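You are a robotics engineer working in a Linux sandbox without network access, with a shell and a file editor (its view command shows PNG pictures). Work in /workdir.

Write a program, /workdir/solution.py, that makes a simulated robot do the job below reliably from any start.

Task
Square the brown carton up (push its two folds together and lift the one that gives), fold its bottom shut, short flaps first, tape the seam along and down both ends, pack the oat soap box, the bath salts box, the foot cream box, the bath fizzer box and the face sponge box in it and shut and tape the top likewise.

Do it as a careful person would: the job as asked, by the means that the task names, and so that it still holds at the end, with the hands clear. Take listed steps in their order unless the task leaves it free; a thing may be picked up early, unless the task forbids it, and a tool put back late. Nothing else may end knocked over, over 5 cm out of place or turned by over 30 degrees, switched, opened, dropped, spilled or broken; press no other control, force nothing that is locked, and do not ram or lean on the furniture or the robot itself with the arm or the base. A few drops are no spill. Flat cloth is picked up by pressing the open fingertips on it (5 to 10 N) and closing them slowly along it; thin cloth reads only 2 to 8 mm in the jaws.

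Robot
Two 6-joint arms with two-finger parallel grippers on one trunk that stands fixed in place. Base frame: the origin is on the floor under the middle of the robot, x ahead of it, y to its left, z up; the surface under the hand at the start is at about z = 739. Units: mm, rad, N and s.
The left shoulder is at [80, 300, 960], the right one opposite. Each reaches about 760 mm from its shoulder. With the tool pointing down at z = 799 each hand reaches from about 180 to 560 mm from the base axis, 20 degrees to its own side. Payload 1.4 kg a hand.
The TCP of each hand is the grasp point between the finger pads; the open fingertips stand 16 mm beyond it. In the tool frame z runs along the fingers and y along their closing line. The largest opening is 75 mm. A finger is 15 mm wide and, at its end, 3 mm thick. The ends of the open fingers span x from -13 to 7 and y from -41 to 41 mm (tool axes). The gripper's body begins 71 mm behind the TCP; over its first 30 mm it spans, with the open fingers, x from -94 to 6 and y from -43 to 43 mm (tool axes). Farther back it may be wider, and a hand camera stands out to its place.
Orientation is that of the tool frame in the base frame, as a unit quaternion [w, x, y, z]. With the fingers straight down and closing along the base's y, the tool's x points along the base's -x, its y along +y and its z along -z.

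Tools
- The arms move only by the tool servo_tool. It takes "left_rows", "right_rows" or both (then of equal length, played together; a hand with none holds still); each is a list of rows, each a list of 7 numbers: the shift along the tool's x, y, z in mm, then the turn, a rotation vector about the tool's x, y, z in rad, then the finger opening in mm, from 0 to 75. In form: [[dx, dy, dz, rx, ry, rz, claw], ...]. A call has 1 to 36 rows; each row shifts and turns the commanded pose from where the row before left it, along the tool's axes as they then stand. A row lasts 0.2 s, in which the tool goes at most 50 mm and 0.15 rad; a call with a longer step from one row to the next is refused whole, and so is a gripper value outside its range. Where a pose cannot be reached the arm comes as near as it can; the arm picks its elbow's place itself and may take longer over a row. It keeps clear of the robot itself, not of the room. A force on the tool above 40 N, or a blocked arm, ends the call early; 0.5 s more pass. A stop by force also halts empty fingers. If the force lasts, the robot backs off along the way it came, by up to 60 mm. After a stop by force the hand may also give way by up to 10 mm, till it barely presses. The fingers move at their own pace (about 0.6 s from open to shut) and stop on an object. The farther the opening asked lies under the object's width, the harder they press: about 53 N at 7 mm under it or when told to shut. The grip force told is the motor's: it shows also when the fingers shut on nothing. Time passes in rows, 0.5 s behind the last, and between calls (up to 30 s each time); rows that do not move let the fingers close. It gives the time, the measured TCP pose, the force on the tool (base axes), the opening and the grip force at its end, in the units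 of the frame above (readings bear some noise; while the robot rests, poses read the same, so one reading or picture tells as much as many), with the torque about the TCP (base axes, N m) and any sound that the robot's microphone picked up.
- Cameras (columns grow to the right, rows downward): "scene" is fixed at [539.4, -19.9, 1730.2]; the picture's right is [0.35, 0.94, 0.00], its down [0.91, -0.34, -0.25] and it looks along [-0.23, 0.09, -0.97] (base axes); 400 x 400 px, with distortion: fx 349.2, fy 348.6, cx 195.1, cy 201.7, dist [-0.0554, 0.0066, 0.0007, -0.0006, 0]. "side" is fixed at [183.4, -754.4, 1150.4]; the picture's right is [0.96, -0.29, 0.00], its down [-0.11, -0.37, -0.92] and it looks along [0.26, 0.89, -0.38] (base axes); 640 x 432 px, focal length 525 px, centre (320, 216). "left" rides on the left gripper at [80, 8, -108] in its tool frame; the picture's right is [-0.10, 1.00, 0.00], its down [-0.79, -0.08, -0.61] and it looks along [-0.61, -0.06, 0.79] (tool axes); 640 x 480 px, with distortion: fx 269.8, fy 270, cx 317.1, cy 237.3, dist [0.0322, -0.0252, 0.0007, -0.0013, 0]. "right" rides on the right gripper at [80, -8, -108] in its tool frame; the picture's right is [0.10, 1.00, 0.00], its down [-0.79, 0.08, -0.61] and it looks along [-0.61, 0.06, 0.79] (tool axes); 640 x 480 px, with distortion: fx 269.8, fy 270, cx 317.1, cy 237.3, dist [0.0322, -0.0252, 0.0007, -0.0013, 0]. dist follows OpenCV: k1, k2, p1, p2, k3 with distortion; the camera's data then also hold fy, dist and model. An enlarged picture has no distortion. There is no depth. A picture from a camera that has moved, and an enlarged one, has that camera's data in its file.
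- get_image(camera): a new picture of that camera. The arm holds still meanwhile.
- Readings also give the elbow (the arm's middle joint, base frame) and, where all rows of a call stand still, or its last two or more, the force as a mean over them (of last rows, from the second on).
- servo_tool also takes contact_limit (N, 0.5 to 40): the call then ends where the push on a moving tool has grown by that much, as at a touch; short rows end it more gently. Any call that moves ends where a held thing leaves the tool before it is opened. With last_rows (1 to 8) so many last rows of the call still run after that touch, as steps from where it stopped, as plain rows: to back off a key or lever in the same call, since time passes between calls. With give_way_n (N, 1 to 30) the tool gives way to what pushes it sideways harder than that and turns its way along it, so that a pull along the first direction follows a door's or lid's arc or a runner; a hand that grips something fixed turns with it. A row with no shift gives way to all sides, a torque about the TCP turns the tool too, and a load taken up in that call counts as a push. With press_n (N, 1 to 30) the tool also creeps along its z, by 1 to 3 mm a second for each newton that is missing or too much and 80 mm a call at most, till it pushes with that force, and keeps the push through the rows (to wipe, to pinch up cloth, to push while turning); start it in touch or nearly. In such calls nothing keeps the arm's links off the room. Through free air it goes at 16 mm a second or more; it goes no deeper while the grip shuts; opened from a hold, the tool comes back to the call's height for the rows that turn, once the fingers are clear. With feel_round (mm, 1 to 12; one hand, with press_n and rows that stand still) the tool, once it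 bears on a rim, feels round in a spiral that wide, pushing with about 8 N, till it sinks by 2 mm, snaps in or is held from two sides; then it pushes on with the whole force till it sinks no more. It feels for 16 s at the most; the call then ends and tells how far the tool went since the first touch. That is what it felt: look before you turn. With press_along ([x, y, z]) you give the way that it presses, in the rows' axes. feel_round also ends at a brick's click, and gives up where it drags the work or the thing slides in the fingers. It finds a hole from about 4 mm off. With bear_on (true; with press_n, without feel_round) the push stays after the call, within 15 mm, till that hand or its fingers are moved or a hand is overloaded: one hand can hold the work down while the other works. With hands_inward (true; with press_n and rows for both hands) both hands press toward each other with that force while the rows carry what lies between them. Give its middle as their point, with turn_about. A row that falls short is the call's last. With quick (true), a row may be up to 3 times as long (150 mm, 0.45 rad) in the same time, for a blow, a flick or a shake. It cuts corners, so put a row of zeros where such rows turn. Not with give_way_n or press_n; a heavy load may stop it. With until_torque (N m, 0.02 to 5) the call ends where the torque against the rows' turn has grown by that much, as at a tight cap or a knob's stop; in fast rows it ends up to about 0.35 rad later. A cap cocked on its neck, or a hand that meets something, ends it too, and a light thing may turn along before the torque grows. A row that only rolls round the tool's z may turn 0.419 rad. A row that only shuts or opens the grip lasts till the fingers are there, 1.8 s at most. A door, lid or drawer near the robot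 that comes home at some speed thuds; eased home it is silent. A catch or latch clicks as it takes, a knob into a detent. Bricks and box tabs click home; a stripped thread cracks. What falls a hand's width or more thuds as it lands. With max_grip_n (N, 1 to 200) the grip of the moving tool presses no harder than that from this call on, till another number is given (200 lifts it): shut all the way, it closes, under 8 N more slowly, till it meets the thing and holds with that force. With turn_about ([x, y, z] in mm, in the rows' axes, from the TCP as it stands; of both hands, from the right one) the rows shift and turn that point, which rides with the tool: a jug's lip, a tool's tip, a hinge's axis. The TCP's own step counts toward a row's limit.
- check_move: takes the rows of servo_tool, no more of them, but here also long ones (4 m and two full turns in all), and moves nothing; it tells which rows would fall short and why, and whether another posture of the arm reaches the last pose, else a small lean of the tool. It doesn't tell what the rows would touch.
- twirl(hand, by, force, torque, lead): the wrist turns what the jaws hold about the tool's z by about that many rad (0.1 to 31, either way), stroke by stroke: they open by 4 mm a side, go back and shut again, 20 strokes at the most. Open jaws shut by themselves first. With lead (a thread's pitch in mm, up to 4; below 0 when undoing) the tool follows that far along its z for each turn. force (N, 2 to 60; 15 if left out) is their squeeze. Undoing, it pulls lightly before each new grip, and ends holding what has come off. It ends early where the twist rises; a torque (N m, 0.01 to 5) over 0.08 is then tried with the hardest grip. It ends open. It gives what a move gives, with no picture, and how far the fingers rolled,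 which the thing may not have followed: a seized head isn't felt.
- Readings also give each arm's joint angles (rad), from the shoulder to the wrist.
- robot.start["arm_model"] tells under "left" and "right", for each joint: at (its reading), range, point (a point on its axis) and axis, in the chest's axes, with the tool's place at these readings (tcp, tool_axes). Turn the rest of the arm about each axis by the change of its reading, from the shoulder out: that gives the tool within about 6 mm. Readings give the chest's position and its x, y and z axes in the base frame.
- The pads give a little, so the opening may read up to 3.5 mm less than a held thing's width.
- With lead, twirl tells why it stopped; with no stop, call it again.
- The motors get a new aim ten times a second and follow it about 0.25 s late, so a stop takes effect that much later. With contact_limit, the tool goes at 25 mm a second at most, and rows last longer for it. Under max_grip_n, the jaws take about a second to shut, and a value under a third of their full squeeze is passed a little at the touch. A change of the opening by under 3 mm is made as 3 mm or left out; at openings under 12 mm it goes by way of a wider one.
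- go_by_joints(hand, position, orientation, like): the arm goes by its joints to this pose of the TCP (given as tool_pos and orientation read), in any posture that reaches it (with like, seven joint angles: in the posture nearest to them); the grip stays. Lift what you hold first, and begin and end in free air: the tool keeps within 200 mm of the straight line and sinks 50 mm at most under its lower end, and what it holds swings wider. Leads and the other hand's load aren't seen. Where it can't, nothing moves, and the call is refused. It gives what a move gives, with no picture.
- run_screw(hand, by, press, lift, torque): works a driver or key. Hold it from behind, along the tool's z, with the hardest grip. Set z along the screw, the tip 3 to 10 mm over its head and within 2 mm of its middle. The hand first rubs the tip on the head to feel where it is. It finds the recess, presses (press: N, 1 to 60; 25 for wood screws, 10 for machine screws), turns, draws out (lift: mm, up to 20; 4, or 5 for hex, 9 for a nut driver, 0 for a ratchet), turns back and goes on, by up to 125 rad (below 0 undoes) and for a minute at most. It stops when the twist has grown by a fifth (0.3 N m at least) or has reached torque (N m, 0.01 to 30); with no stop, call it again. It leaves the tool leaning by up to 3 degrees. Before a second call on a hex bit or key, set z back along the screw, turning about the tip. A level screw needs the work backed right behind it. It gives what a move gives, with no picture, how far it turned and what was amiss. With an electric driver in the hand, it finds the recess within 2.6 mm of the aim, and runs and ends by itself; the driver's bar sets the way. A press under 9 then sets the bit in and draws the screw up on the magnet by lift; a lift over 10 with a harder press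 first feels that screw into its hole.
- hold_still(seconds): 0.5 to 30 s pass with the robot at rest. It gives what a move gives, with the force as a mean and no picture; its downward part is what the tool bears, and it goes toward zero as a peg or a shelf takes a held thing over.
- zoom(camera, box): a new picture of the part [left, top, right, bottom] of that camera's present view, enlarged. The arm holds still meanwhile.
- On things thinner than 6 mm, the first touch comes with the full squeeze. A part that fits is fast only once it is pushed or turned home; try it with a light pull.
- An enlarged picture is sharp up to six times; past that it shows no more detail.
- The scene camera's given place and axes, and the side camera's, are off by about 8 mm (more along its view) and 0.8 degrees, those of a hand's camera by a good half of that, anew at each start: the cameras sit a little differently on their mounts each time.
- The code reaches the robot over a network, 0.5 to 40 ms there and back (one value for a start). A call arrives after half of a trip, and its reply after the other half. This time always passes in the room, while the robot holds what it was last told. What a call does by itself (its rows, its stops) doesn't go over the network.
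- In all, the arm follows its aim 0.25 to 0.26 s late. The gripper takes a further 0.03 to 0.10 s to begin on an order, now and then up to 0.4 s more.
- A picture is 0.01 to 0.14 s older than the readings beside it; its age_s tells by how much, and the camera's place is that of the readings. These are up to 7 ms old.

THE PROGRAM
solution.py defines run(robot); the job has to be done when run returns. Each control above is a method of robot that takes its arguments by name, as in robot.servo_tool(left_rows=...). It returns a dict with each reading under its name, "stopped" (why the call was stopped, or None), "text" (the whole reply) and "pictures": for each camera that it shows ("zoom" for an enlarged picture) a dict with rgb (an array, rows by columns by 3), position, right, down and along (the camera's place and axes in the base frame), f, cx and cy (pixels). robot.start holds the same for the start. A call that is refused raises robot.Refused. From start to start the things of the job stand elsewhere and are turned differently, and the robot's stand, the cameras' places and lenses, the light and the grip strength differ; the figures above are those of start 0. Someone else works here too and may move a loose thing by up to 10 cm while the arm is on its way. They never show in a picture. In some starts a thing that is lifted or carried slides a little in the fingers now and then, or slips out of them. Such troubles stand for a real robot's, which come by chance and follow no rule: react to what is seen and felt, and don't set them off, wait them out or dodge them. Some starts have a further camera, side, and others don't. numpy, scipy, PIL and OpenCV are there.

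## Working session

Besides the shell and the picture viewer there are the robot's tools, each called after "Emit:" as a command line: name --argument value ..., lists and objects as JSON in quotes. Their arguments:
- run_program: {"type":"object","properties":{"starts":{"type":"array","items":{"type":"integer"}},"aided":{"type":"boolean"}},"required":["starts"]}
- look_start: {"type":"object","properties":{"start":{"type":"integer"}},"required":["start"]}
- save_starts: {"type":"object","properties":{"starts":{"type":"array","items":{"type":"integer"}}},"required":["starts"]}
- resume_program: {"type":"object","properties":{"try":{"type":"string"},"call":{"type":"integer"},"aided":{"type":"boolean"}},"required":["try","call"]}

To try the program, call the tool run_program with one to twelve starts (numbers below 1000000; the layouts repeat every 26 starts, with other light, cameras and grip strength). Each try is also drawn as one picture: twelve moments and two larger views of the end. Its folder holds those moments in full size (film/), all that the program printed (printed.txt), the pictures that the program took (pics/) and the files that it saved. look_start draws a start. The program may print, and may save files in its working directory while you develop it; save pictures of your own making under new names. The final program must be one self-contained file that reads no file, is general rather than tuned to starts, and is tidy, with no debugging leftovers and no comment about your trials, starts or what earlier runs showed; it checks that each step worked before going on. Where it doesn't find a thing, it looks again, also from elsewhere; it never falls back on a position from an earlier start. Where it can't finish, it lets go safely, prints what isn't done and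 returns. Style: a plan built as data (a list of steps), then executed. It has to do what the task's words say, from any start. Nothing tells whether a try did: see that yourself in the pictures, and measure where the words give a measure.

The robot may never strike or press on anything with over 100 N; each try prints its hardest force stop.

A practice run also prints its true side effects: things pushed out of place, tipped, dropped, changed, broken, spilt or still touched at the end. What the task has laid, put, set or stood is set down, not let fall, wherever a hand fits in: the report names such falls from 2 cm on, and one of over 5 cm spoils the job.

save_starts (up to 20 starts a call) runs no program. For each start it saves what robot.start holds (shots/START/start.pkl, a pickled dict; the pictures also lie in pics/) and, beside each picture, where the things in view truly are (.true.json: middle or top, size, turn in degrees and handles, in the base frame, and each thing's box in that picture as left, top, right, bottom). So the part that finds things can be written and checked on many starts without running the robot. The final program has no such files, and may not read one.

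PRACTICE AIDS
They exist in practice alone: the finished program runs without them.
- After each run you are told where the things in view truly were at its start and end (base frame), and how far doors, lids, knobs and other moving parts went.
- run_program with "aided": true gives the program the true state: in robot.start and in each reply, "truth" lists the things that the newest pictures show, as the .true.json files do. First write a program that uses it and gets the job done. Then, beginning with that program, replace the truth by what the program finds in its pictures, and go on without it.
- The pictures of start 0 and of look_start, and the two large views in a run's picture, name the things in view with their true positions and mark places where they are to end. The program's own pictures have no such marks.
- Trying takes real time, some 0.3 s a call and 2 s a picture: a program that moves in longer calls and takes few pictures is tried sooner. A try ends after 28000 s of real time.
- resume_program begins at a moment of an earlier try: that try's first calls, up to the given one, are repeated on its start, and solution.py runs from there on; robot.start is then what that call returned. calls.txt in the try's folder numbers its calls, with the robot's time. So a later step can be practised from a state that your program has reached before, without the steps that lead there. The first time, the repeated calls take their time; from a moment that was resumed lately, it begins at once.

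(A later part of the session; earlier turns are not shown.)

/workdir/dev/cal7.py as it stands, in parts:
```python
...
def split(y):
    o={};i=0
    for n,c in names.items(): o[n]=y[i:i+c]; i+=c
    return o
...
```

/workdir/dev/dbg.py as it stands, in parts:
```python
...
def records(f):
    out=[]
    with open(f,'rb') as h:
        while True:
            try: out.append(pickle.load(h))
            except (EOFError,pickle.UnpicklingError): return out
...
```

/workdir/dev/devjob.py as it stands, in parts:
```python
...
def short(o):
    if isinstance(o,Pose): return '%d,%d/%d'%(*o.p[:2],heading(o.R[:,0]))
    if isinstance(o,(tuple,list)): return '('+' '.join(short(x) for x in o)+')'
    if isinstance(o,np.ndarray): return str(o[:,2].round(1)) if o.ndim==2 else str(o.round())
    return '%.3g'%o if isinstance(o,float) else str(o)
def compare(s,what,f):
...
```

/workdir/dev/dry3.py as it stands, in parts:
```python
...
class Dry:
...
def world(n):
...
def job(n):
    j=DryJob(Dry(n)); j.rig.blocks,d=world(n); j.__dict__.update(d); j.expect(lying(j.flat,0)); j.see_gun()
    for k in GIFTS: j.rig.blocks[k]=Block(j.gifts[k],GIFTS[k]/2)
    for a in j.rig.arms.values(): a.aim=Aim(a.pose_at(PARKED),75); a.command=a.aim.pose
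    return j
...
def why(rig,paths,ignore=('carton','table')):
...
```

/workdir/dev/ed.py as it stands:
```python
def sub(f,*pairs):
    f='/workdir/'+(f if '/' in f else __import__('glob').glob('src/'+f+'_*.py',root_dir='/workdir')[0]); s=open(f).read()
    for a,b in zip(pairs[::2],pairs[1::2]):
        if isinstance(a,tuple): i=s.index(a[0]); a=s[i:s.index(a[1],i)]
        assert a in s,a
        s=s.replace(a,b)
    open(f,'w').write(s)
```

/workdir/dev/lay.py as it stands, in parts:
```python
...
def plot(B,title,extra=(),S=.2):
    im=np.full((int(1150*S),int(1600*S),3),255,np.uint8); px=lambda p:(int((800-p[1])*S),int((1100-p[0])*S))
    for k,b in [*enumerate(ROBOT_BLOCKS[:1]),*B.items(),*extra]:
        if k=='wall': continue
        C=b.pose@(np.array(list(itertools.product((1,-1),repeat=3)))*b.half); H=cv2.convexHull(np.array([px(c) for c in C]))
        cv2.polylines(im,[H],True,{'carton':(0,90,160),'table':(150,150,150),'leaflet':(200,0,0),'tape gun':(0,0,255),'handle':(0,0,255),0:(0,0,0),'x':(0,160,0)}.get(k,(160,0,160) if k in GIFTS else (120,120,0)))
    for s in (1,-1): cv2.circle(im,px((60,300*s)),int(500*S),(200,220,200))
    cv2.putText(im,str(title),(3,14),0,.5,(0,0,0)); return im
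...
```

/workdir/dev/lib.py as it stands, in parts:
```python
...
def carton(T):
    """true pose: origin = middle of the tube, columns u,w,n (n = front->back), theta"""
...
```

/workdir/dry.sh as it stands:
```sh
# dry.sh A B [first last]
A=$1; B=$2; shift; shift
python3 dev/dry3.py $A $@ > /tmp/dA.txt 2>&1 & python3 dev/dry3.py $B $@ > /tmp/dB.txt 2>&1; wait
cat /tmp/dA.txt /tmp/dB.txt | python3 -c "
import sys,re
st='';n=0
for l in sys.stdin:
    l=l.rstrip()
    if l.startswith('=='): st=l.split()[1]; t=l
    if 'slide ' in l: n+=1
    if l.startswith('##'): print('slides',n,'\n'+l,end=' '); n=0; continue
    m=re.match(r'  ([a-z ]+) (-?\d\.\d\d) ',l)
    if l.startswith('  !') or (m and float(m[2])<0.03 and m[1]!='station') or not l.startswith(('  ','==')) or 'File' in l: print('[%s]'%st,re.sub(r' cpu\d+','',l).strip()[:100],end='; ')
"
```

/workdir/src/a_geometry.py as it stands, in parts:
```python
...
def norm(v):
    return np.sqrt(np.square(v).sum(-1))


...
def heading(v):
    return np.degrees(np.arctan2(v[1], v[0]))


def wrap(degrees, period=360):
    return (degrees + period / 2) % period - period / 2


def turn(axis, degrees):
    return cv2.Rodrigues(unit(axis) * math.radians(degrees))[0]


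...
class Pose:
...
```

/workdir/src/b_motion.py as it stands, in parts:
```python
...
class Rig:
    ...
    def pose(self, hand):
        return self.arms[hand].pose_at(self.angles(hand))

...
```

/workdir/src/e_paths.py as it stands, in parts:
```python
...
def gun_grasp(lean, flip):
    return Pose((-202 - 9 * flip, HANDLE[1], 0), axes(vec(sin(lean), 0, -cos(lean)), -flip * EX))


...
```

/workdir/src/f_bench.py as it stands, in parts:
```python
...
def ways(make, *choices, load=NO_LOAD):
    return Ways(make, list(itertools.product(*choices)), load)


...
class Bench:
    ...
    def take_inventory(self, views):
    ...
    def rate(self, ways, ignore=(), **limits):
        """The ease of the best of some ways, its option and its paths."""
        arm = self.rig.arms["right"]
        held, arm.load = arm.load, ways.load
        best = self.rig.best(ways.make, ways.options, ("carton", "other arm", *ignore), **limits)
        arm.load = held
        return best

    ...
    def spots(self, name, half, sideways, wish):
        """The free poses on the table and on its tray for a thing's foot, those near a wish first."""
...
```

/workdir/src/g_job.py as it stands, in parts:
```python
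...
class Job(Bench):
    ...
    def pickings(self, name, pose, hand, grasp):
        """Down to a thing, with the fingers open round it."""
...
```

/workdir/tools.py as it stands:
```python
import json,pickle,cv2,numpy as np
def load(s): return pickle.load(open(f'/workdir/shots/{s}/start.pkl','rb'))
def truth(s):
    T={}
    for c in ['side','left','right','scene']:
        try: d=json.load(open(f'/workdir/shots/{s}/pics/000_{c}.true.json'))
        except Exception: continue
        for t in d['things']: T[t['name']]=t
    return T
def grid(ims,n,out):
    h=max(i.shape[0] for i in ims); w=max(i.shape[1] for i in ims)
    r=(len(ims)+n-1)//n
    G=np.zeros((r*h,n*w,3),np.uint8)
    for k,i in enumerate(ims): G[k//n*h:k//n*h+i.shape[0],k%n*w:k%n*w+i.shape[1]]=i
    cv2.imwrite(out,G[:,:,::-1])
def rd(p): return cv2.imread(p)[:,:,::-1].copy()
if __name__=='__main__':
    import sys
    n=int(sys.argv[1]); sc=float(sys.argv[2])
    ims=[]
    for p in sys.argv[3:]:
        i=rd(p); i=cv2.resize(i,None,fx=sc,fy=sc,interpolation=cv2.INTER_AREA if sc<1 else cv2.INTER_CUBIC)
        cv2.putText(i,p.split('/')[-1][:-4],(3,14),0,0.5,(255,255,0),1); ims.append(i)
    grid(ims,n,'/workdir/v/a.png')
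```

```bash
cd /workdir && python3 -c "
import sys; sys.path.insert(0,'dev')
from ed import sub
sub('f','            blocks[name] = tray\n','            blocks[name] = Block(tray.pose, GIFTS[name] / 2)\n')
"; cat dev/dry3.py dev/st.py dev/devjob.py; cat runs/084_start14/log.txt | head -20
```

```text
"""dry3.py STARTS(comma) step step ...: offline run from a calibrated survey"""
import sys,os; os.environ['DRY']='1'; sys.path[:0]=['/workdir/dev','/workdir','/workdir/src']
from devjob import *
import tools,traceback
class Refused(Exception): pass
class Dry:
    Refused=Refused
    def __init__(s,n): s.S=s.start=tools.load(n%26); s.t=0; s.saved=None; s.seen=set()
    def rep(s,**k):
        r=dict(s.S,text='clock:',pictures={},clock=s.t,stopped=None); r.update(k)
        for h,a in s.rig.arms.items():
            P=tool_pose(h,a.joints()); q=Rotation.from_matrix(P.R).as_quat(); F=a.aim.force
            r[h+'_tool_pos']=list(P.p); r[h+'_orientation']=[q[3],*q[:3]]; r[h+'_width']=max(a.aim.grip,22 if a.load.weight else 3); r[h+'_force']=list(-F)
        return r
    def servo_tool(s,max_grip_n=None,**k):
        s.t+=.2*max(len(v) for v in k.values())+.5
        for h,a in s.rig.arms.items():
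            m=a.solve(a.aim.pose)[1]; B=[k for k,b in [*enumerate(ROBOT_BLOCKS),*s.rig.blocks.items()] if k not in('carton','table','tape gun','handle',*GIFTS) and block_gap(a.balls(a.joints()),b)[0]<3]
            w=(h,*[f.lineno for f in traceback.extract_stack() if 'g_job' in f.filename])
            if h+'_rows' in k and (m<.01 or B) and w not in s.seen: print('  !',w,'margin %.2f'%m,B); s.seen.add(w)
        if max_grip_n:
            h=list(k)[0][:-5]; a=s.rig.arms[h].aim; B=[b for n,b in s.rig.blocks.items() if n in GIFTS and norm(b.pose.p-a.pose.p)<40]
            if not B and a.grip==0: return s.rep()|{h+'_width':22}
            if B and a.grip==0: return s.rep()|{h+'_width':2*B[0].half[np.abs(a.pose.R[:,1]@B[0].pose.R).argmax()]}
        return s.rep()
    def hold_still(s,seconds): s.t+=seconds; return s.rep()
    def get_image(s,camera): return s.rep(pictures={camera:s.S['pictures'][camera]})
    def zoom(s,camera,box): return s.rep(pictures={'zoom':s.S['pictures'][camera]})
class DryJob(Dev):
    def see_gun(s,views=None): s.mark('tape gun',s.gun)
    def see_gift(s,name,views=None): pass
    def see_load(s,*a): return 0
    def roll(s,*a): return Job.roll(s,*a) or 1
    def see_packed(s,n,box,views=None): s.packed[n]=Block(Pose((0,50*SLOTS[n].side,-25)),GIFTS[n]/2); s.rig.blocks.pop(n,0)
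    def see_carton(s,views=None): views or s.eyes.watch(s.carton.pose.p); s.expect(s.carton)
def world(n):
    f='/workdir/cal/w%d.pkl'%n
    if not os.path.exists(f) and n>12:
        d=pickle.loads(records(sorted(glob.glob('/workdir/runs/*_start%d/state3.pkl'%n))[-1])[1][1]); B=d['rig'].blocks
        V=records(sorted(glob.glob('/workdir/runs/*_start%d/views.pkl'%n))[-1])[0]; B['table']=d['table']=tb=find_table(V[1],d['height']); B['wall']=Block(tb.pose@Pose((0,tb.half[1]+200,0)),vec(1500,200,1500))
        pickle.dump((B,dict(table=tb,height=d['height'],gun=d['gun'],gun_home=d['gun'],gifts={k:B[k].pose for k in GIFTS},flat=d['carton'].flat)),open(f,'wb'))
    if not os.path.exists(f):
        if n<13: V,T,e,z,m=pickle.load(open('/workdir/cal/%d.pkl'%n,'rb'))
        else:
            S=tools.load(n); T=tools.truth(n); z=T['brown carton']['foot_top_z'][0]; rg=Rig(Dry(n)); bl=np.vstack([a.balls(a.joints())[0] for a in rg.arms.values()]); V=[View(c,S['pictures'][c],bl).masked() for c in ('scene','scene','left','right')]
        tb=find_table(V,z); P=lambda k:level(*T[k]['centre'],T[k]['yaw'])
        B={'table':tb,'leaflet':find_leaflet(V[1:4]+V[10:12]+V[18:],tb),'wall':Block(tb.pose@Pose((0,tb.half[1]+200,0)),vec(1500,200,1500))}
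        for k in ('gift tray','tape tray'): B[k]=Block(P(k),vec(*T[k]['size'])/2)
        G=T['red tape gun']; gun=level(*G['handles'][0],G['yaw'])@Pose((233,-33,0))
        pickle.dump((B,dict(table=tb,height=z,gun=gun,gun_home=gun,gifts={k:P(k) for k in GIFTS},flat=P('brown carton')@Pose((75,0,z+7-T['brown carton']['centre'][2])))),open(f,'wb'))
    return pickle.load(open(f,'rb'))
def job(n):
    j=DryJob(Dry(n)); j.rig.blocks,d=world(n); j.__dict__.update(d); j.expect(lying(j.flat,0)); j.see_gun()
    for k in GIFTS: j.rig.blocks[k]=Block(j.gifts[k],GIFTS[k]/2)
    for a in j.rig.arms.values(): a.aim=Aim(a.pose_at(PARKED),75); a.command=a.aim.pose
    return j
if __name__=='__main__':
    for n in map(int,sys.argv[1].split(',')):
        print('#####',n); j=job(n)
        try: j.do(*(list(map(int,sys.argv[2:])) or [1]),tries=1)
        except Stop: pass
def why(rig,paths,ignore=('carton','table')):
    for h,P in paths.items():
        o=[]
        for a in P:
            q,m=rig.arms[h].solve(a.pose); b=rig.arms[h].balls(q,a.grip); lim=np.minimum(q-JOINT_LOW,JOINT_HIGH-q)
            C=[(m-.05,'j%d'%lim.argmin() if lim.min()<=m else 'reach')]+[(block_gap(b[:,6:],k)[0]/25,'near%d'%i) for i,k in enumerate(a.near)]+[(block_gap(b,k)[0]/60,str(n)[:6]) for n,k in [*enumerate(ROBOT_BLOCKS),*rig.blocks.items()] if n not in ignore]
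            o.append('%.2f:%s'%min(C))
        print('   ',h,*o)
import sys,os; os.environ['DRY']='1'; sys.path.insert(0,'/workdir/dev')
from dry3 import *
def state(run,k=-1):
    """a dry job from a saved state of a run"""
    key,b,T=records('/workdir/runs/%s/state3.pkl'%run)[k]; d=Dry(int(run.split('start')[1])); d.saved=pickle.loads(b); r=d.saved['rig'].reading; j=DryJob(d); j.rig.reading=r; j.T=T; return j
import json
from f3 import draw,crop
def view(j,run,name):
    """a calibrated view of a run's picture (only its own hand is masked)"""
    f='/workdir/runs/%s/pics/%s'%(run,name); d=json.load(open(f+'.json')); d=d.get('camera',d); d['rgb']=tools.rd(f+'.png'); c=name.split('_')[1].replace('zoom','scene'); e=j.eyes
    v=View(c,d,np.array([[0,0,-5000,1.]]))
    if c in SIDE: q=e.angles(v); v.pose=j.rig.arms[c].pose_at(q)@e.mounts[c]; v.balls=j.rig.arms[c].balls(q,70)[0]
    v.pose=v.pose@e.slips[c]; return v.masked()
import sys,traceback; sys.path.insert(0,'/workdir/dev')
from dbg import *
from g_job import *
def short(o):
    if isinstance(o,Pose): return '%d,%d/%d'%(*o.p[:2],heading(o.R[:,0]))
    if isinstance(o,(tuple,list)): return '('+' '.join(short(x) for x in o)+')'
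    if isinstance(o,np.ndarray): return str(o[:,2].round(1)) if o.ndim==2 else str(o.round())
    return '%.3g'%o if isinstance(o,float) else str(o)
def compare(s,what,f):
    T=s.rig.robot.T; I=lambda v:','.join('%d'%round(x) for x in v)
    if not f: return 'NOTHING '+I(100*np.array(s.supports if what=='carton' else []))
    P=getattr(f,'pose',f); o='%s az%d'%(I(P.p[:2]),heading(P.R[:,0]))+(' sk%.1f f%s q%s'%(f.skew,I(f.flaps),I(100*np.array(s.supports))) if what=='carton' else '')
    try:
        if what=='carton':
            c=true_carton(T,1 if f.below else -1); return o+' | err %s a%.1f sk%.1f f%s'%(I(P.p-c.pose.p),wrap(heading(P.R[:,0])-heading(c.pose.R[:,0])),c.skew,I(np.nan_to_num(c.flaps,nan=-99)))
        if what=='tape gun': t=T['red tape gun']; return o+' | err %s a%.1f'%(I(P@(-233,33,0)-t['handles'][0]),wrap(heading(P.R[:,0])-t['yaw']))
        t=T['brown carton' if 'flat' in what else what]; return o+' | err %s a%.1f'%(I(P@(-75*('flat' in what),0,0)-t['centre']),wrap(heading(P.R[:,0])-t['yaw'],90))
    except Exception: return o
class Dev(Job):
    def __init__(s,robot):
        spy=Spy(robot); old=spy.saved()
        if old: s.__dict__.update(old); s.rig.robot=spy; s.rig.reading=spy.start; s.rig.sounds=[]; s.__dict__.setdefault('packed',{}); s.__dict__.setdefault('guesses',[s.carton]); s.rig.blocks.pop('gun',0) and s.mark('tape gun',s.gun)
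        else:
            Job.__init__(s,spy); s.rig.cams={c:dict(p,rgb=np.zeros(np.shape(p['rgb'])[:2]+(1,),np.uint8)) for c,p in spy.start['pictures'].items() if c=='side'}
        def keep():
            s.rig.reading={k:v for k,v in s.rig.reading.items() if k!='pictures'}; return s.__dict__
        spy.keep=keep; s.t0=time.time()
        if DRY: robot.rig=s.rig; robot.job=s
    def note(s,what,ease=None,option=None,views=None,**k):
        if ease is not None or option is not None: print(' ',what,'' if ease is None else '%.2f'%ease,short(option),'cpu%d'%(time.time()-s.t0) if DRY else '',flush=True)
        if 'failed' in k:
            if not DRY:
                print('  tips',*[s.carton.top.inverse()@(s.rig.pose(h)@TIP) for h in SIDE if s.carton],[f.lineno for f in traceback.extract_tb(sys.exc_info()[2]) if 'g_job' in f.filename]); snap(s.rig,'#%d'%s.rig.robot.n,SIDE,s.carton and s.carton.pose.p)
                views=[s.eyes.look('scene',s.carton and s.carton.pose.p),*map(s.eyes.look,SIDE)]
            s.left-=1
            if not s.left: raise Stop()
        if DRY: return
        if 'snap' in k: snap(s.rig,'#%d %s'%(s.rig.robot.n,what),[h for h,a in s.rig.arms.items() if a.aim.grip<70],k['snap'])
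        if 'inside' in k:
            T=s.rig.robot.T; s.seenT={**getattr(s,'seenT',{}),**T}
            try: c=true_carton(T,1).pose
            except Exception: c=s.carton.pose+vec(-2,0,-1)
            print('   in:',*['%s %s %d'%(n.split()[1],(c.inverse()@T[n]['centre']).round().astype(int),wrap(T[n].get('yaw',0)-heading(c.R[:,0]),180)) for n in GIFTS if n in T and norm(c.p-T[n]['centre'])<120])
        if 'found' in k: print('   saw',what,compare(s,what,k['found']),flush=True)
        if views:
            with open('views.pkl','ab') as f: pickle.dump((what,views,s.rig.robot.T,s.carton,s.height,s.rig.blocks,{h:s.rig.pose(h) for h in SIDE}),f)
    def do(s,first=0,last=None,tries=4):
        for k,step in list(enumerate(PLAN))[first:last]:
            s.rig.wait(.5); print('== %d %s (%.0f s, #%d)'%(k,' '.join(step.goal.split()[:4]),s.rig.reading['clock'],s.rig.robot.n),flush=True); s.rig.robot.save(True); s.left=tries
            if not s.attempt(step): print('GIVEN UP'); break
        if last is None: s.attempt(Step('clear',Job.let_go))
        s.rig.wait(.5); s.rig.robot.save(True)
class Stop(Exception): pass
def logged(robot,*a):
    with open('log.txt','w') as f, contextlib.redirect_stdout(f):
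        try: Dev(robot).do(*a)
        except Stop: print('STOPPED')
        except Exception: print('CRASH',traceback.format_exc()[-500:].replace('\n','|'))
    L=open('log.txt').read().splitlines(); k=''
    for l in L:
        if l.startswith('=='): k=l.split()[1]
        elif l and l[0] not in ' #': print('[%s]'%k,l if 'CRASH' in l else l.split(': ',1)[-1][:70])
    print('last step',k)
== 0 find the things on (1 s, #1)
   saw tape gun 520,-526 az-1 | err 2,3,0 a-0.0
   saw oat soap box NOTHING 
   saw oat soap box NOTHING 
   saw oat soap box NOTHING 
   saw oat soap box NOTHING 
find the things on the table: the oat soap box is not to be seen
  tips [567]
#53 L e[ 0 -2  0] F[0 0 0] w75 R e[4 1 1] F[0 1 0] w75 c[ 388 -166  749] az86 w0 th2.0 
  >> the left forearm leant on something, up to 11 N
  >> the left forearm leant on something, up to 5 N
   saw tape gun 521,-527 az-1 | err 2,2,0 a-0.0
  >> left hand out of reach, approached as far as the arm can: row 13 (row 13: the arm would meet the robot's body; short by 1.0 mm and 0.052 rad)
   saw oat soap box NOTHING 
  >> left hand out of reach, approached as far as the arm can: row 3 (row 3: joint 4 at its end (1 is at the shoulder); short by 5.0 mm and 0.035 rad)
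   saw oat soap box NOTHING 
   saw oat soap box NOTHING 
   saw oat soap box NOTHING 
find the things on the table: the oat soap box is not to be seen
  tips [567]
```

```bash
cd /workdir && cat > dev/inv.py <<'E'
"""inv.py RUN starts: offline inventory from recorded views; writes cal/wN.pkl"""
from st import *
for n in map(int,sys.argv[2].split(',')):
    R=records('/workdir/runs/%s_start%d/views.pkl'%(sys.argv[1],n)); print('#####',n)
    j=Dev(Dry(n)); r=[x for x in R if x[0]=='oat soap box'][0]; V=r[1]; j.rig.robot.T=r[2]; j.height=r[4]; j.rig.blocks={k:r[5][k] for k in('table','leaflet','wall')}; j.table=r[5]['table']
    j.eyes.watch=lambda *a,**k:V[7:]
    def note(what,**k):
        if 'found' in k: print('  ',what[:9],compare(j,what,k['found']).split('|')[-1],*([k['found'].half*2] if what in GIFTS and k['found'] and (k['found'].half*2!=GIFTS[what]).any() else []),end=';')
    j.note=note
    try: j.take_inventory(V[:7])
    except Failed as e: print(e); continue
    B=j.rig.blocks; print('\n   table yaw %d'%heading(j.table.pose.R[:,0]))
    pickle.dump((B,dict(table=j.table,height=j.height,gun=j.gun,gun_home=j.gun,gifts={k:B[k].pose for k in GIFTS},flat=j.carton.flat)),open('/workdir/cal/w%d.pkl'%n,'wb'))
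E
(cd dev; python3 inv.py 084 14,15,18,19,20 > /tmp/a.txt 2>&1 & python3 inv.py 084 21,22,23,24,25 > /tmp/b.txt 2>&1; wait); cat /tmp/a.txt /tmp/b.txt
```

```text
##### 14
   tape gun  err 2,3,0 a-0.0;   oat soap   err 2,1,1 a-0.1;   bath salt  err 4,0,1 a1.4;   foot crea  err 3,1,1 a0.3;   bath fizz  err 2,3,1 a-2.4;   face spon  err 3,1,1 a0.7;   carton  err 1,3,2 a-0.4 sk88.0 f0,0,0,0;
   table yaw -4
##### 15
   tape gun  err 2,3,0 a0.8;   oat soap   err -2,2,1 a-0.2;   bath salt  err -2,1,1 a0.4;   foot crea  err -2,2,1 a0.3;   bath fizz  err -1,2,1 a-0.8;   face spon  err -1,1,1 a-0.8;   carton  err -1,2,1 a0.8 sk88.0 f0,0,0,0;
   table yaw 7
##### 18
   tape gun  err 3,1,-1 a0.8;   oat soap   err -1,1,0 a0.1;   bath salt  err -1,-1,0 a-0.5;   foot crea  err 1,0,0 a-0.2;   bath fizz  err 0,0,0 a1.0;   face spon  err 0,-1,0 a-0.9;   carton  err 6,3,1 a0.4 sk88.0 f0,0,0,0;
   table yaw 7
##### 19
   tape gun 842,-120 az35;   oat soap   err 0,5,1 a-4.6;   bath salt  err 2,1,1 a-0.3;   foot crea  err 1,0,1 a-0.2;   bath fizz  err 1,1,1 a0.3;   face spon  err 2,-1,1 a-1.8;   carton  err 85,-42,3 a137.5 sk88.0 f0,0,0,0;
   table yaw 29
##### 20
   tape gun  err 2,2,0 a1.1;   oat soap   err 1,1,1 a0.1;   bath salt  err 1,1,1 a0.1;   foot crea  err 1,0,1 a0.2;   bath fizz  err 3,0,1 a-0.5;   face spon  err 1,0,1 a2.4;   carton  err 53,90,2 a-160.5 sk88.0 f-99,0,0,0;
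   table yaw -14
##### 21
   tape gun  err 2,-1,-1 a0.8;   oat soap   err -1,-1,0 a0.2;   bath salt  err -2,1,0 a-0.2;   foot crea  err -2,-2,0 a-0.3;   bath fizz  err -2,-1,0 a-1.0;   face spon  err -2,-1,0 a-0.1;   carton  err 0,0,1 a0.3 sk88.0 f0,0,0,0;
   table yaw -8
##### 22
   tape gun 706,-514 az19;   oat soap   err 2,2,1 a-0.3;   bath salt  err 2,0,1 a0.2;   foot crea  err 1,1,1 a-0.2;   bath fizz  err 1,2,1 a1.3;   face spon  err 1,1,1 a-1.0;   carton  err -1,1,2 a0.7 sk88.0 f0,0,0,0;
   table yaw 0
##### 23
   tape gun 866,-71 az30;   oat soap   err 3,1,0 a-0.5;   bath salt  err 4,0,0 a-1.0;   foot crea  err 4,0,0 a0.3;   bath fizz  err 4,2,0 a-0.4;   face spon  err 3,0,0 a-1.1;   carton  err 129,-136,3 a179.9 sk88.0 f0,0,-99,-99;
   table yaw 32
##### 24
   tape gun  err 3,1,0 a0.7;   oat soap   err 1,2,1 a-1.0;   bath salt  err -1,0,1 a0.4;   foot crea  err 1,1,1 a-0.5;   bath fizz  err 1,1,1 a-4.0;   face spon  err -2,0,1 a0.6;   carton  err -1,4,2 a1.4 sk88.0 f0,0,0,0;
   table yaw 2
##### 25
   tape gun  err 2,2,0 a-0.1;   oat soap   err 1,2,1 a-0.1;   bath salt  err 0,1,1 a-0.3;   foot crea  err 2,1,1 a0.8;   bath fizz  err 1,2,1 a0.0;   face spon  err 0,0,1 a-0.6;   carton  err 0,0,1 a0.4 sk88.0 f0,0,0,0;
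   table yaw -9
```

```bash
cd /workdir && cat src/e_paths.py
```

```text
from d_find import *

# ---------------------------------------------------------------- paths of the hands
# Each function gives {hand: [aims]}; the first aim of a path is clear of the work.


def tip_aim(frame, point, R, grip=0, force=ZERO, near=()):
    """An aim for the fingertips, with place, axes and force given in a frame."""
    return Aim(frame @ tip_at(vec(*point), R), grip, frame.R @ force, near)


def leaning(hand, point, lean):
    """Tool axes that point down and lean away from the hand's shoulder."""
    return turn(UP, heading(point - SHOULDER * (1, SIDE[hand], 1))) @ turn(EY, -lean) @ DOWN


def sliding(body, course, hand, point, out, force, lean, tilt):
    """One of two fingertips that lead a body through some poses; it bears on a point of a side."""
    def aim(at, gap, lift, push):
        normal = at.R @ out
        R = turn(np.cross(UP, normal) + 1e-9, tilt) @ leaning(hand, at @ point, lean)
        near = [body._replace(pose=at @ course[0].inverse() @ body.pose)]
        return Aim(tip_at(at @ point + gap * normal + lift * UP, R), 0, -push * normal, near)

    steps = [(course[0], 30, 50, 0), (course[0], 12, 0, 0), *((at, 0, 0, force) for at in course)]
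    return {hand: [aim(*step) for step in steps + [(course[-1], 12, 0, 0), (course[-1], 30, 50, 0)]]}


def squaring(carton, lean, ahead, along, crease=9):
    """Down beside both folds, into them, up with the right one, and on till the carton is square.

    While it is flat, one right fingertip stands on the table and the other is as high as the crease;
    once it has opened, the right fingers straddle the fold and open with it.
    """
    table, start = carton.flat @ Pose((8 * carton.is_flat - 75, along, -7)), 90 - carton.skew
    first, down = (19, -4 * UP) if carton.is_flat else (5, ZERO)

    def aim(s, point, force=ZERO, angle=0):
        R = axes(vec(s * sin(lean), ahead + angle / 400, -cos(lean)), -EY)
        wide = crease / sin(lean) - 4 if carton.is_flat else np.interp(max(angle, start), (35, 50, 90), (34, 39, 56))
        grip = round(wide) * (s < 0)
        beside = vec(cos(lean), 0, -sin(lean)) if carton.is_flat else vec(-cos(lean), 0, 0.2 - sin(lean))
        return tip_aim(table, point + grip / 2 * beside, R, grip, force)

    def corner(angle):
        return vec(112 + 150 * cos(angle), 0, 4 + 150 * sin(angle))

    def squeeze(angle):
        return np.interp(angle, (30, 50, 70, 90), (first, 8, 5.5, 4.5)) * unit(corner(angle) + (110, 0, -4))

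    fold, other, push = vec(-113, 0, 2), corner(start) + (1, 0, -2), squeeze(start)
    left = [aim(1, fold + (-20, 0, 70)), aim(1, fold - 17 * EX, -3 * UP), aim(1, fold, vec(5, 0, -2)),
            aim(1, fold, push * EX - 3 * UP)]
    right = [aim(-1, other + (12, 0, 70)), aim(-1, other - down + vec(16, 0, 4) * (not carton.is_flat), down),
             aim(-1, other - down, down - 2 * unit(push)), aim(-1, other - down, down - push)]
    for angle in np.maximum((10, 22, 35, 50, 70, 90), start):
        left.append(aim(1, fold, squeeze(angle) * EX - 2 * UP))
        right.append(aim(-1, corner(angle), -squeeze(angle), angle))
    return {"left": left, "right": right}


def overbending(flat, square):
    """Press the raised corner on, far past square, so that the creases set."""
    def aim(angle, down, left, lift=0):
        shift = flat.R @ (150 * cos(angle), 0, 150 * sin(angle) - 150 + lift)
        return Aim(square + shift, None, -flat.R @ (left, 0, down))

    return {"right": [aim(92, 15, 3), aim(105, 14, 2), aim(120, 10, 2), aim(136, 9, 2.5, 5),
                      *(aim(angle, 0, 0, 8) for angle in (135, 120, 105, 90)), aim(80, 0, 0, 60)]}


def flap_grasp(carton, side, bend, swing, flip):
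    """The tool pose that holds a long flap by its faces."""
    flap = carton @ Pose((0, 77 * side, 51), turn(EX, side * bend))
    z = turn(EY, swing) @ -UP
    return flap @ Pose(62 * UP, axes(z, flip * np.cross(z, EY)))


def standing(first, last, hand, swing, flip, stages=6):
    """Take the upper long flap of the lying carton and tip it up about its far foot edge."""
    def aim(pose, bend, grip):
        return Aim(flap_grasp(pose, -1, bend, swing, flip), grip)

    before = aim(first + -15 * UP, -22, 70)._replace(near=Carton(first + -15 * UP, (0, 0, 0, -22)).panels()[4:8])
    edge = Pose((0, 79, -BRIM))
    path = [Aim(before.pose + first.R @ (0, -17, 42), 70), before, aim(first, -22, 20), aim(first, -22, 0)]
    for t in np.linspace(0, 1, stages + 1)[1:]:
        place = (first @ edge).toward(last @ edge, min(1, 1.5 * t)).p
        path.append(aim(Pose(place, first.toward(last, t).R) @ edge.inverse(), max(-22, 44 * t - 44), 0))
    return {hand: path + [Aim(path[-1].pose.back(55), 40)]}


def short_folding(carton, hand, ahead, twist):
    """The slanted back of the fingers starts a short flap; their tips then press it far in."""
    s, path, near = SIDE[hand], [], Carton(carton.pose).panels()[5:8:2]
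    begun = carton.flaps[1 - s] if carton.flaps[1 - s] > 25 else -30
    for angle in np.maximum((-10, 0, 15, 30, 45, 60, 80, 100, 120, 140), begun + 20):
        lean = np.interp(angle, (12, 62), (5 - abs(twist) / 10, 36))
        z = np.tan(np.radians([-s * lean, -np.interp(angle, (30, 100), (ahead, 0)), -45]))
        R = turn(UP, twist) @ axes(z, s * EX)
        hinge, back = vec(110 * s, 0, -4), R @ (-sin(42), 0, -cos(42))
        out, normal = vec(-s * sin(angle), 0, cos(angle)), vec(s * cos(angle), 0, sin(angle))
        point = hinge + np.interp(angle, (30, 60), (47, 55)) * out + 2 * normal
        if back @ normal < 0:
            point = hinge + 75 * out + 2 * normal - np.interp(angle, (0, 15), (27, 31)) * back
            normal = unit((s * back[2], 0, -s * back[0]))
        force = normal * np.clip(angle / 4.5, 0, 6) + UP * np.interp(angle, (0, 15, 45, 90), (0, 5, 4, 0))
        path.append(tip_aim(carton.top, point + 4 * normal, R, 0, -force, near))
    return {hand: [Aim(path[0].pose + carton.pose.R @ (40 * s, 0, 25), 0)] + path}


def roof_slope(R):
    """The angle from upright of the shut fingers' side that faces -x."""
    corners = np.array([(x, y, -87) for x in (-78, 6) for y in (-18, 18)]) @ R.T
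    return np.degrees(np.arctan2(-corners[:, 0], corners[:, 2])).max()


ROOFS = [(R, roof_slope(R)) for R in TURNS if 56 < roof_slope(R) < 68]


def long_folding(carton, side, hand, along, roof):
    """Fold one long flap in under the sloping side of the fingers, which keep clear of the other."""
    R, slope = roof
    hinge = carton.top @ level(along, 77 * side, 0, 90 * side)
    other = carton.top @ Pose((0, -77 * side, 0), turn(EX, -side * carton.flaps[2 + side])) @ Pose(37 * UP)
    near = [Block(other, vec(110, 2, 38)), Block(carton.pose, vec(114, 79, 47))]

    def aim(angle, force):
        out, face = vec(-sin(angle), 0, cos(angle)), max(angle, slope)
        point, normal = 45 * out, vec(cos(face), 0, sin(face))
        if angle < slope:
            point = 75 * out + np.interp(angle, (0, 55), (20, 30)) * vec(sin(slope), 0, -cos(slope))
        return tip_aim(hinge, point + 5 * normal, R, 0, -force * unit(normal + 0.7 * UP),
                       near if angle < 80 else near[:1])

    path = [aim(*step) for step in ((0, 0), (15, 10), (35, 9), (55, 7), (70, 9), (88, 13), (60, 0))]
    return {hand: [Aim(path[0].pose + 60 * UP, 0), *path, Aim(path[-1].pose + hinge.R @ (25, 0, 70), 0)]}


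def holding(carton, lean):
    """One open finger on each long flap presses both shut."""
    top, middle = carton.top, 37.5 * (sin(carton.flaps[3]) - sin(carton.flaps[1]))
    R = axes(vec(-sin(lean), 0, -cos(lean)), EX)
    course = ((1, 100, 75, 0), (1, 66, 75, 0), (1, 45, 75, 3), (0.5, 25, 65, 8), (0, 4, 50, 17))
    return {"left": [tip_aim(top, (55, share * middle, z), R, grip, -force * UP)
                     for share, z, grip, force in course]}


def steadying(top, R, along):
    """The left fingertips press on the far edge of the shut carton, beside the gun's way."""
    near = [Block(top @ Pose(-51 * UP), vec(114, 79, 52))]
    course = (((along, -105, 50), 0), ((along, -56, 20), 0), ((along, -56, 5), 15))
    return {"left": [tip_aim(top, point, R, 0, -force * UP, near) for point, force in course]}


GUN_BALLS = np.array([(0, 0, z, 13) for z in (-18, 0, 18)] + [(-12, 22, z, 10) for z in (-18, 18)]
                     + [(HUB[0] + 29 * cos(a), HUB[1] + 29 * sin(a), 0, 28) for a in range(0, 360, 45)]
                     + [(-45, 12, 0, 26)] + [(x, HANDLE[1], 0, 17) for x in range(-170, -290, -28)], float)


def gun_grasp(lean, flip):
    return Pose((-202 - 9 * flip, HANDLE[1], 0), axes(vec(sin(lean), 0, -cos(lean)), -flip * EX))


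TAPING_GRASP = gun_grasp(8, -1)


Stroke = namedtuple("Stroke", "first last normal")
Stroke.__doc__ = "A run of the roller's middle between two (x, z, lean of the gun) over a face of the carton."
STRIP = [Stroke((-126, -48, 5), (-126, -6, 5), -EX), Stroke((-102, 15, 5), (-10, 15, 5), UP),
         Stroke((-18, 15, 5), (103, 15, 56), UP), Stroke((126, -12, 56), (126, -48, 56), EX)]
READY, TEAR = vec(-156, -54, 5), vec(150, 45, 56)


def gun_aim(top, place, grasp=TAPING_GRASP, force=ZERO):
    x, z, lean = place
    gun = Pose((x, 0, z), axes(EY, vec(-sin(lean), 0, -cos(lean))))
    return Aim(top @ gun @ grasp, 0, top.R @ force)


Slot = namedtuple("Slot", "side under gap depth")
Slot.__doc__ = """Where a box goes: toward which long wall, and on which other box;
how far over that it is let go, and how far down its sides the fingers reach."""
SLOTS = {"bath salts box": Slot(-1, None, 10, 26), "oat soap box": Slot(1, None, 12, 21),
         "foot cream box": Slot(0, None, 14, 16), "face sponge box": Slot(-1, "bath salts box", 7, 19),
         "bath fizzer box": Slot(1, "oat soap box", 7, 24)}
FLOOR, BRIM = -45, 126
PACKER = "left"
GENTLY = 28


def facings(half):
    """The turns of the tool over a box in which the jaws span it."""
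    return [yaw for yaw in (0, 180, 90, 270) if half[0 if yaw % 180 else 1] < 30]


def gift_grasp(half, slot, facing, tilt, cant=0, twist=0):
    """The tool pose on a box, tilted about the jaws' line, which may be canted and twisted."""
    R = turn(UP, twist) @ turn(EX, cant) @ turn(EY, tilt) @ axes(-UP, EX)
    along, depth = (-1.4 * tilt, slot.depth) if abs(tilt) < 10 and not cant else ((8 + abs(twist) / 3) * sin(tilt), half[2] + 1)
    return level(0, 0, 0, facing) @ tip_at(vec(along, 0, half[2] - depth), R)


def squared(grasp):
    """A grasp after the shutting jaws have turned the thing square to them."""
    line = grasp.R[:, 1]
    return Pose(ZERO, Rotation.from_rotvec(np.cross(line, np.round(0.7 * line))).as_matrix()) @ grasp


def load(name, half, grasp):
    """The load that the tape gun is, or a box of this half size."""
    thing = grasp.inverse()
    if name in GIFTS:
        corners = thing @ np.array(list(itertools.product(*zip(8 - half, half - 8))))
        return Load((name,), grasp, np.column_stack([corners, np.full(8, 10)]), 1, thing.p, TIP)
    balls = np.column_stack([thing @ GUN_BALLS[:, :3], GUN_BALLS[:, 3]])
    return Load((name, "handle"), grasp, balls, 4.6, thing @ (-125, 45, -3), thing.p)


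def entering(carton, pose, hang, entry):
    """Down between the flaps to a tool pose in the carton; over them the tool leans outward by entry."""
    near = [Block(at, half + (2, 3, 0)) for at, half in carton.panels()[:8]]

    def aim(z, inward, lean):
        at = carton.pose @ (pose + (0, -inward * pose.p[1], z - pose.p[2]))
        return Aim(Pose(at.p, leaning(PACKER, at.p, lean) @ leaning(PACKER, at.p, 0).T @ at.R), 0, ZERO, near)

    return {PACKER: [aim(BRIM + hang + 22, 0.3, entry), aim(BRIM - 5, 0.3, 0.6 * entry),
                     aim(BRIM - 55, 0.3, 0.15 * entry), aim(pose.p[2] + 28, 0, 0), aim(pose.p[2], 0, 0)]}


def placing(carton, half, slot, base, lean, tilt, yaw, entry):
    box = Pose((0, slot.side * (24 + 1.15 * lean), FLOOR + base + slot.gap + half[2]),
               turn(EX, slot.side * lean) @ turn(UP, yaw))
    return entering(carton, box @ gift_grasp(half, slot, 0, tilt), 2 * half[2] + half[0] * sin(entry), entry)


def spreading(carton, across, yaw, entry):
    """The shut fingers go down between the two outer boxes."""
    return entering(carton, tip_at(vec(0, across, FLOOR + 23), turn(UP, yaw) @ DOWN), 20, entry)
```

```bash
cd /workdir/dev && python3 -c "
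from st import *
for n in range(26):
    B,d=world(n); T=tools.truth(n); t=T['brown carton']; f=d['flat']; g=d['gun']; h=g@HANDLE
    r=h-SHOULDER*(1,-1,1)
    print(n,'tab %d'%heading(d['table'].pose.R[:,0]),'carton',(f@(-75,0,0)).round()[:2],'az%d'%heading(f.R[:,0]),'err',(f@(-75,0,0)-t['centre']).round()[:2],'%.1f'%wrap(heading(f.R[:,0])-t['yaw']),'handle',h.round()[:2],'dist %d'%norm(r[:2]),'rel %d'%(heading(g.R[:,0])-heading(r)))
"
```

```text
0 tab 8 carton [398. -30.] az-106 err [0. 0.] 0.0 handle [ 374. -410.] dist 332 rel 12
1 tab -10 carton [496. -67.] az-114 err [0. 0.] 0.0 handle [ 309. -455.] dist 293 rel 18Traceback (most recent call last):
  File "<string>", line 4, in <module>
    B,d=world(n); T=tools.truth(n); t=T['brown carton']; f=d['flat']; g=d['gun']; h=g@HANDLE
                                      ~^^^^^^^^^^^^^^^^
KeyError: 'brown carton'
```

```bash
cd /workdir && sh dry.sh 14,15,18,19,20 21,22,23,24,25
```

```text
slides 0 
##### 14 [16] fold the long top flaps over them: the arms have no room for moving the carton; slides 11 
##### 15 [1] squaring -0.01 (30 0.4 -20); [1] ! ('left', 567, 274, 240, 112) margin 0.70 ['gift tray']; [2] squaring -0.05 (30 0 20); [2] ! ('right', 567, 283, 238, 109) margin -0.01 []; slides 10 
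##### 18 slides 12 
##### 19 [6] moving the tape gun -0.06 (741,-143/59 30 1); [6] ! ('right', 567, 440, 192, 109) margin -0.01 []; [6] ! ('right', 567, 440, 209) margin -0.01 []; [6] ! ('right', 567, 460, 219, 109) margin -0.01 []; [6] ! ('right', 567, 460, 229) margin -0.01 []; [17] moving the tape gun -0.06 (741,-143/59 15 -1); slides 12 
##### 20 [1] ! ('right', 567, 274, 238, 109) margin 0.59 [0]; [16] fold the long top flaps over them: the arms have no room for moving the carton; slides 11 
##### 21 slides 12 
##### 22 slides 11 
##### 23 [6] moving the tape gun -0.13 (757,-71/59 45 1); [6] ! ('right', 567, 440, 192, 109) margin -0.07 []; [6] ! ('right', 567, 440, 200) margin -0.07 []; [6] ! ('right', 567, 440, 201) margin -0.08 []; [6] ! ('right', 567, 440, 209) margin -0.07 []; [6] ! ('right', 567, 460, 219, 109) margin -0.08 []; [6] ! ('right', 567, 460, 222) margin -0.08 []; [6] ! ('right', 567, 460, 226) margin -0.08 []; [6] ! ('right', 567, 460, 228, 213) margin -0.08 []; [6] ! ('right', 567, 460, 228, 214) margin -0.08 []; [6] ! ('right', 567, 460, 229) margin -0.07 []; [17] moving the tape gun -0.13 (757,-71/59 15 -1); [17] ! ('right', 567, 439, 386, 377, 192, 109) margin -0.04 []; [17] ! ('right', 567, 439, 386, 377, 200) margin -0.05 []; [17] ! ('right', 567, 439, 386, 377, 201) margin -0.06 []; [17] ! ('right', 567, 439, 386, 377, 209) margin -0.04 []; [17] ! ('right', 567, 439, 386, 378, 219, 109) margin -0.06 []; [17] ! ('right', 567, 439, 386, 378, 222) margin -0.06 []; [17] ! ('right', 567, 439, 386, 378, 226) margin -0.06 []; [17] ! ('right', 567, 439, 386, 378, 228, 213) margin -0.06 []; [17] ! ('right', 567, 439, 386, 378, 228, 214) margin -0.06 []; [17] ! ('right', 567, 439, 386, 378, 229) margin -0.04 []; [17] ! ('right', 567, 453, 427, 418) margin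 0.36 [0]; slides 11 
##### 24 [9] ! ('left', 567, 504, 498, 200) margin 0.49 ['gift tray']; slides 11 
##### 25 
```

```bash
cd /workdir/dev && python3 -c "
from st import *
for n in range(26):
    B,d=world(n); T=tools.truth(n); t=T.get('brown carton'); f=d['flat']; g=d['gun']; h=g@HANDLE
    r=h-SHOULDER*(1,-1,1)
    print(n,'tab %d'%heading(d['table'].pose.R[:,0]),'carton',(f@(-75,0,0)).round()[:2],'az%d'%heading(f.R[:,0]),*(['err',(f@(-75,0,0)-t['centre']).round()[:2],'%.1f'%wrap(heading(f.R[:,0])-t['yaw'])] if t and n>12 else []),'handle',h.round()[:2],'dist %d'%norm(r[:2]),'rel %d'%(heading(g.R[:,0])-heading(r)))
"; cat lay.py
```

```text
0 tab 8 carton [398. -30.] az-106 handle [ 374. -410.] dist 332 rel 12
1 tab -10 carton [496. -67.] az-114 handle [ 309. -455.] dist 293 rel 18
2 tab -1 carton [474. -86.] az-86 handle [ 413. -499.] dist 405 rel 14
3 tab -10 carton [ 472. -103.] az-79 handle [ 354. -489.] dist 349 rel 23
4 tab -13 carton [ 420. -104.] az-93 handle [ 269. -534.] dist 313 rel 30
5 tab 7 carton [472.  63.] az-86 handle [ 496. -334.] dist 437 rel 5
6 tab -29 carton [ 359. -161.] az-129 handle [ 157. -506.] dist 227 rel 26
7 tab -4 carton [414.   0.] az-119 handle [ 344. -463.] dist 327 rel 28
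8 tab 8 carton [470.  48.] az-81 handle [ 452. -366.] dist 397 rel 20
9 tab -14 carton [ 508. -215.] az-116 handle [ 339. -555.] dist 377 rel 25
10 tab 35 carton [402. 141.] az-28 handle [ 580. -204.] dist 528 rel 15
11 tab -10 carton [ 415. -155.] az-114 handle [ 364. -570.] dist 406 rel 43
12 tab 8 carton [422. -18.] az-105 handle [ 381. -403.] dist 337 rel 8
13 tab 12 carton [473.  43.] az-90 err [-1.  0.] 2.1 handle [ 546. -417.] dist 499 rel 39
14 tab -4 carton [394. -88.] az-93 err [2. 3.] -0.6 handle [ 291. -489.] dist 297 rel 38
15 tab 7 carton [435. -15.] az-81 err [-2.  2.] 0.6 handle [ 399. -459.] dist 374 rel 35
16 tab 2 carton [461.  11.] az-101 handle [ 332. -384.] dist 284 rel 12
17 tab 33 carton [500. 177.] az-54 err [-1.  5.] 0.1 handle [ 667. -175.] dist 619 rel 12
18 tab 7 carton [448. -46.] az-82 err [6. 2.] 0.5 handle [ 418. -460.] dist 392 rel 33
19 tab 29 carton [418. 148.] az-46 err [-1. -0.] 0.2 handle [ 636. -227.] dist 580 rel 28
20 tab -14 carton [ 423. -118.] az-110 handle [ 275. -513.] dist 302 rel 33
21 tab -8 carton [403. -55.] az-81 err [ 0. -0.] -0.3 handle [ 325. -502.] dist 332 rel 36
22 tab 0 carton [ 558. -104.] az-100 handle [ 478. -560.] dist 492 rel 51
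23 tab 32 carton [463. 231.] az-46 err [ 2. -1.] 0.2 handle [ 651. -157.] dist 607 rel 16
24 tab 2 carton [449.  -5.] az-78 err [-2.  4.] 0.9 handle [ 403. -396.] dist 356 rel 16
25 tab -9 carton [453. -90.] az-90 err [-1.  0.] 0.1 handle [ 348. -468.] dist 333 rel 32
import sys; sys.path.insert(0,'/workdir/dev')
from dry3 import *
def plot(B,title,extra=(),S=.2):
    im=np.full((int(1150*S),int(1600*S),3),255,np.uint8); px=lambda p:(int((800-p[1])*S),int((1100-p[0])*S))
    for k,b in [*enumerate(ROBOT_BLOCKS[:1]),*B.items(),*extra]:
        if k=='wall': continue
        C=b.pose@(np.array(list(itertools.product((1,-1),repeat=3)))*b.half); H=cv2.convexHull(np.array([px(c) for c in C]))
        cv2.polylines(im,[H],True,{'carton':(0,90,160),'table':(150,150,150),'leaflet':(200,0,0),'tape gun':(0,0,255),'handle':(0,0,255),0:(0,0,0),'x':(0,160,0)}.get(k,(160,0,160) if k in GIFTS else (120,120,0)))
    for s in (1,-1): cv2.circle(im,px((60,300*s)),int(500*S),(200,220,200))
    cv2.putText(im,str(title),(3,14),0,.5,(0,0,0)); return im
if __name__=='__main__':
    I=[]
    for n in range(13,26):
        try: I.append(plot(job(n).rig.blocks,n,S=.18))
        except Exception as e: print(n,e)
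    while len(I)%5: I.append(I[0]*0)
    cv2.imwrite('/workdir/v/a.png',np.vstack([np.hstack(I[k:k+5]) for k in range(0,len(I),5)]))
```

```bash
cd /workdir/dev && python3 -c "
from lay import *
I=[plot(job(n).rig.blocks,n,S=.26) for n in (10,17,19,23,15,14)]
cv2.imwrite('/workdir/v/a.png',np.vstack([np.hstack(I[k:k+3]) for k in (0,3)]))"; grep -A9 '== 15' /tmp/dA.txt | head -12 | cut -c1-150
```

```text
== 15 fold the short top (809 s, #462)
  station 0.16 (373 -71.3 45.2 39) cpu74
  slide  (0.6 [60.  0. 10.] (0.375 (10 45)) (0.345 (40 55))) cpu75
  lags  (0,0/0,0 0,0/0,0 0,0/0,0) cpu75
  station 0.19 (367 -71.3 40.4 0) cpu76
  the short flaps 0.19 ((30 15) (0 0)) cpu76
== 16 fold the long top (866 s, #486)
  station 0.06 (427 -191 124 302) cpu95
fold the long top flaps over them: the arms have no room for moving the carton
##### 15
--
== 15 fold the short top (770 s, #432)
```

View /workdir/v/a.png

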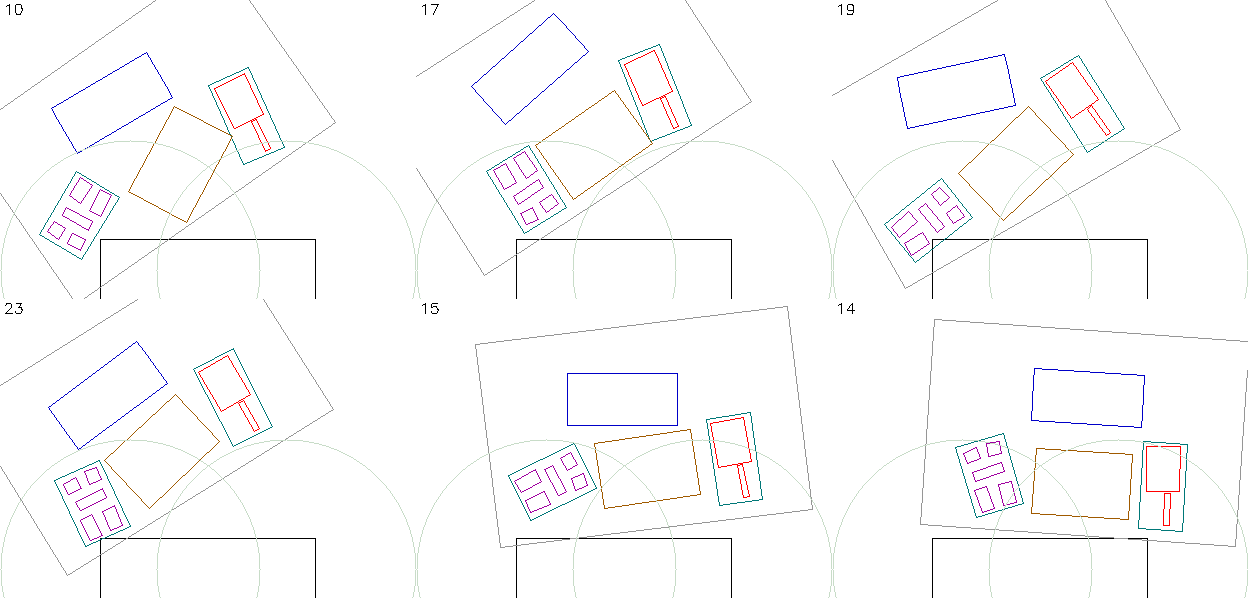

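```bash
cd /workdir/dev && cat > /tmp/t.py <<'E'
from st import *
for n in (10,17,19,23,13,22):
    j=job(n); j.rig.blocks.pop('carton'); B=j.rig.blocks
    hubs=[h for h in j.spots("tape gun", vec(42, 42, 29), [], j.gun @ HUB)]
    guns=[hub @ Pose(-HUB * (1, 1, 0)) for hub in hubs]
    o=[]
    for cant in (0,7,-7,14,-14):
        g=Pose(HANDLE, turn(EX, cant)) @ Pose(-HANDLE) @ TAPING_GRASP
        e,op,P=j.rate(ways(lambda p:j.pickings('tape gun',p,'right',g),guns),B); o.append('%d: %.2f %s'%(cant,e,short(op[0])))
        if cant==0: why(j.rig,P,list(B))
    print(n,len(guns),*o)
    print('   first',*['%d/%d %.2f'%(l,f,j.rate(ways(lambda:j.pickings('tape gun',j.gun,'right',gun_grasp(l,f))),B)[0]) for l in (15,30,45,55) for f in (1,)])
E
python3 /tmp/t.py 2>&1 | cut -c1-200 || true; cp /tmp/t.py t.py; python3 t.py | cut -c1-200
```

```text
Traceback (most recent call last):
  File "/tmp/t.py", line 1, in <module>
    from st import *
ModuleNotFoundError: No module named 'st'
    right 0.29:reach 0.35:reach 0.38:reach
10 134 0: 0.29 562,-308/-59 7: 0.39 562,-308/-59 -7: 0.11 661,-84/80 14: 0.25 585,-298/-59 -14: 0.25 661,-84/80
   first 15/1 -0.09 30/1 0.36 45/1 0.70 55/1 0.64
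    right -0.09:reach -0.05:reach -0.03:reach
17 130 0: -0.09 715,-260/-40 7: 0.00 715,-260/-40 -7: -0.11 777,-85/59 14: 0.00 715,-260/-40 -14: -0.11 777,-85/59
   first 15/1 -0.66 30/1 -0.23 45/1 0.14 55/1 0.36
    right 0.08:reach 0.14:reach 0.16:reach
19 134 0: 0.08 616,-338/-59 7: 0.30 616,-338/-59 -7: -0.00 741,-143/59 14: 0.30 616,-338/-59 -14: -0.00 741,-143/59
   first 15/1 -0.42 30/1 -0.02 45/1 0.33 55/1 0.53
    right -0.01:reach 0.03:reach 0.05:reach
23 134 0: -0.01 694,-245/-40 7: 0.05 694,-245/-40 -7: -0.14 757,-71/59 14: 0.21 631,-264/-59 -14: -0.08 730,-38/80
   first 15/1 -0.57 30/1 -0.16 45/1 0.21 55/1 0.42
    right 0.40:j5 0.39:j5 0.39:j5
13 134 0: 0.39 510,-507/-80 7: 0.40 533,-497/-80 -7: 0.28 656,-332/59 14: 0.46 474,-486/-100 -14: 0.27 702,-312/59
   first 15/1 0.10 30/1 0.46 45/1 0.68 55/1 0.60
    right 0.44:j5 0.43:j5 0.43:j5
22 134 0: 0.43 408,-629/-100 7: 0.45 432,-622/-100 -7: 0.40 605,-515/40 14: 0.51 381,-597/-120 -14: 0.27 605,-515/40
   first 15/1 0.14 30/1 0.43 45/1 0.68 55/1 0.60
```

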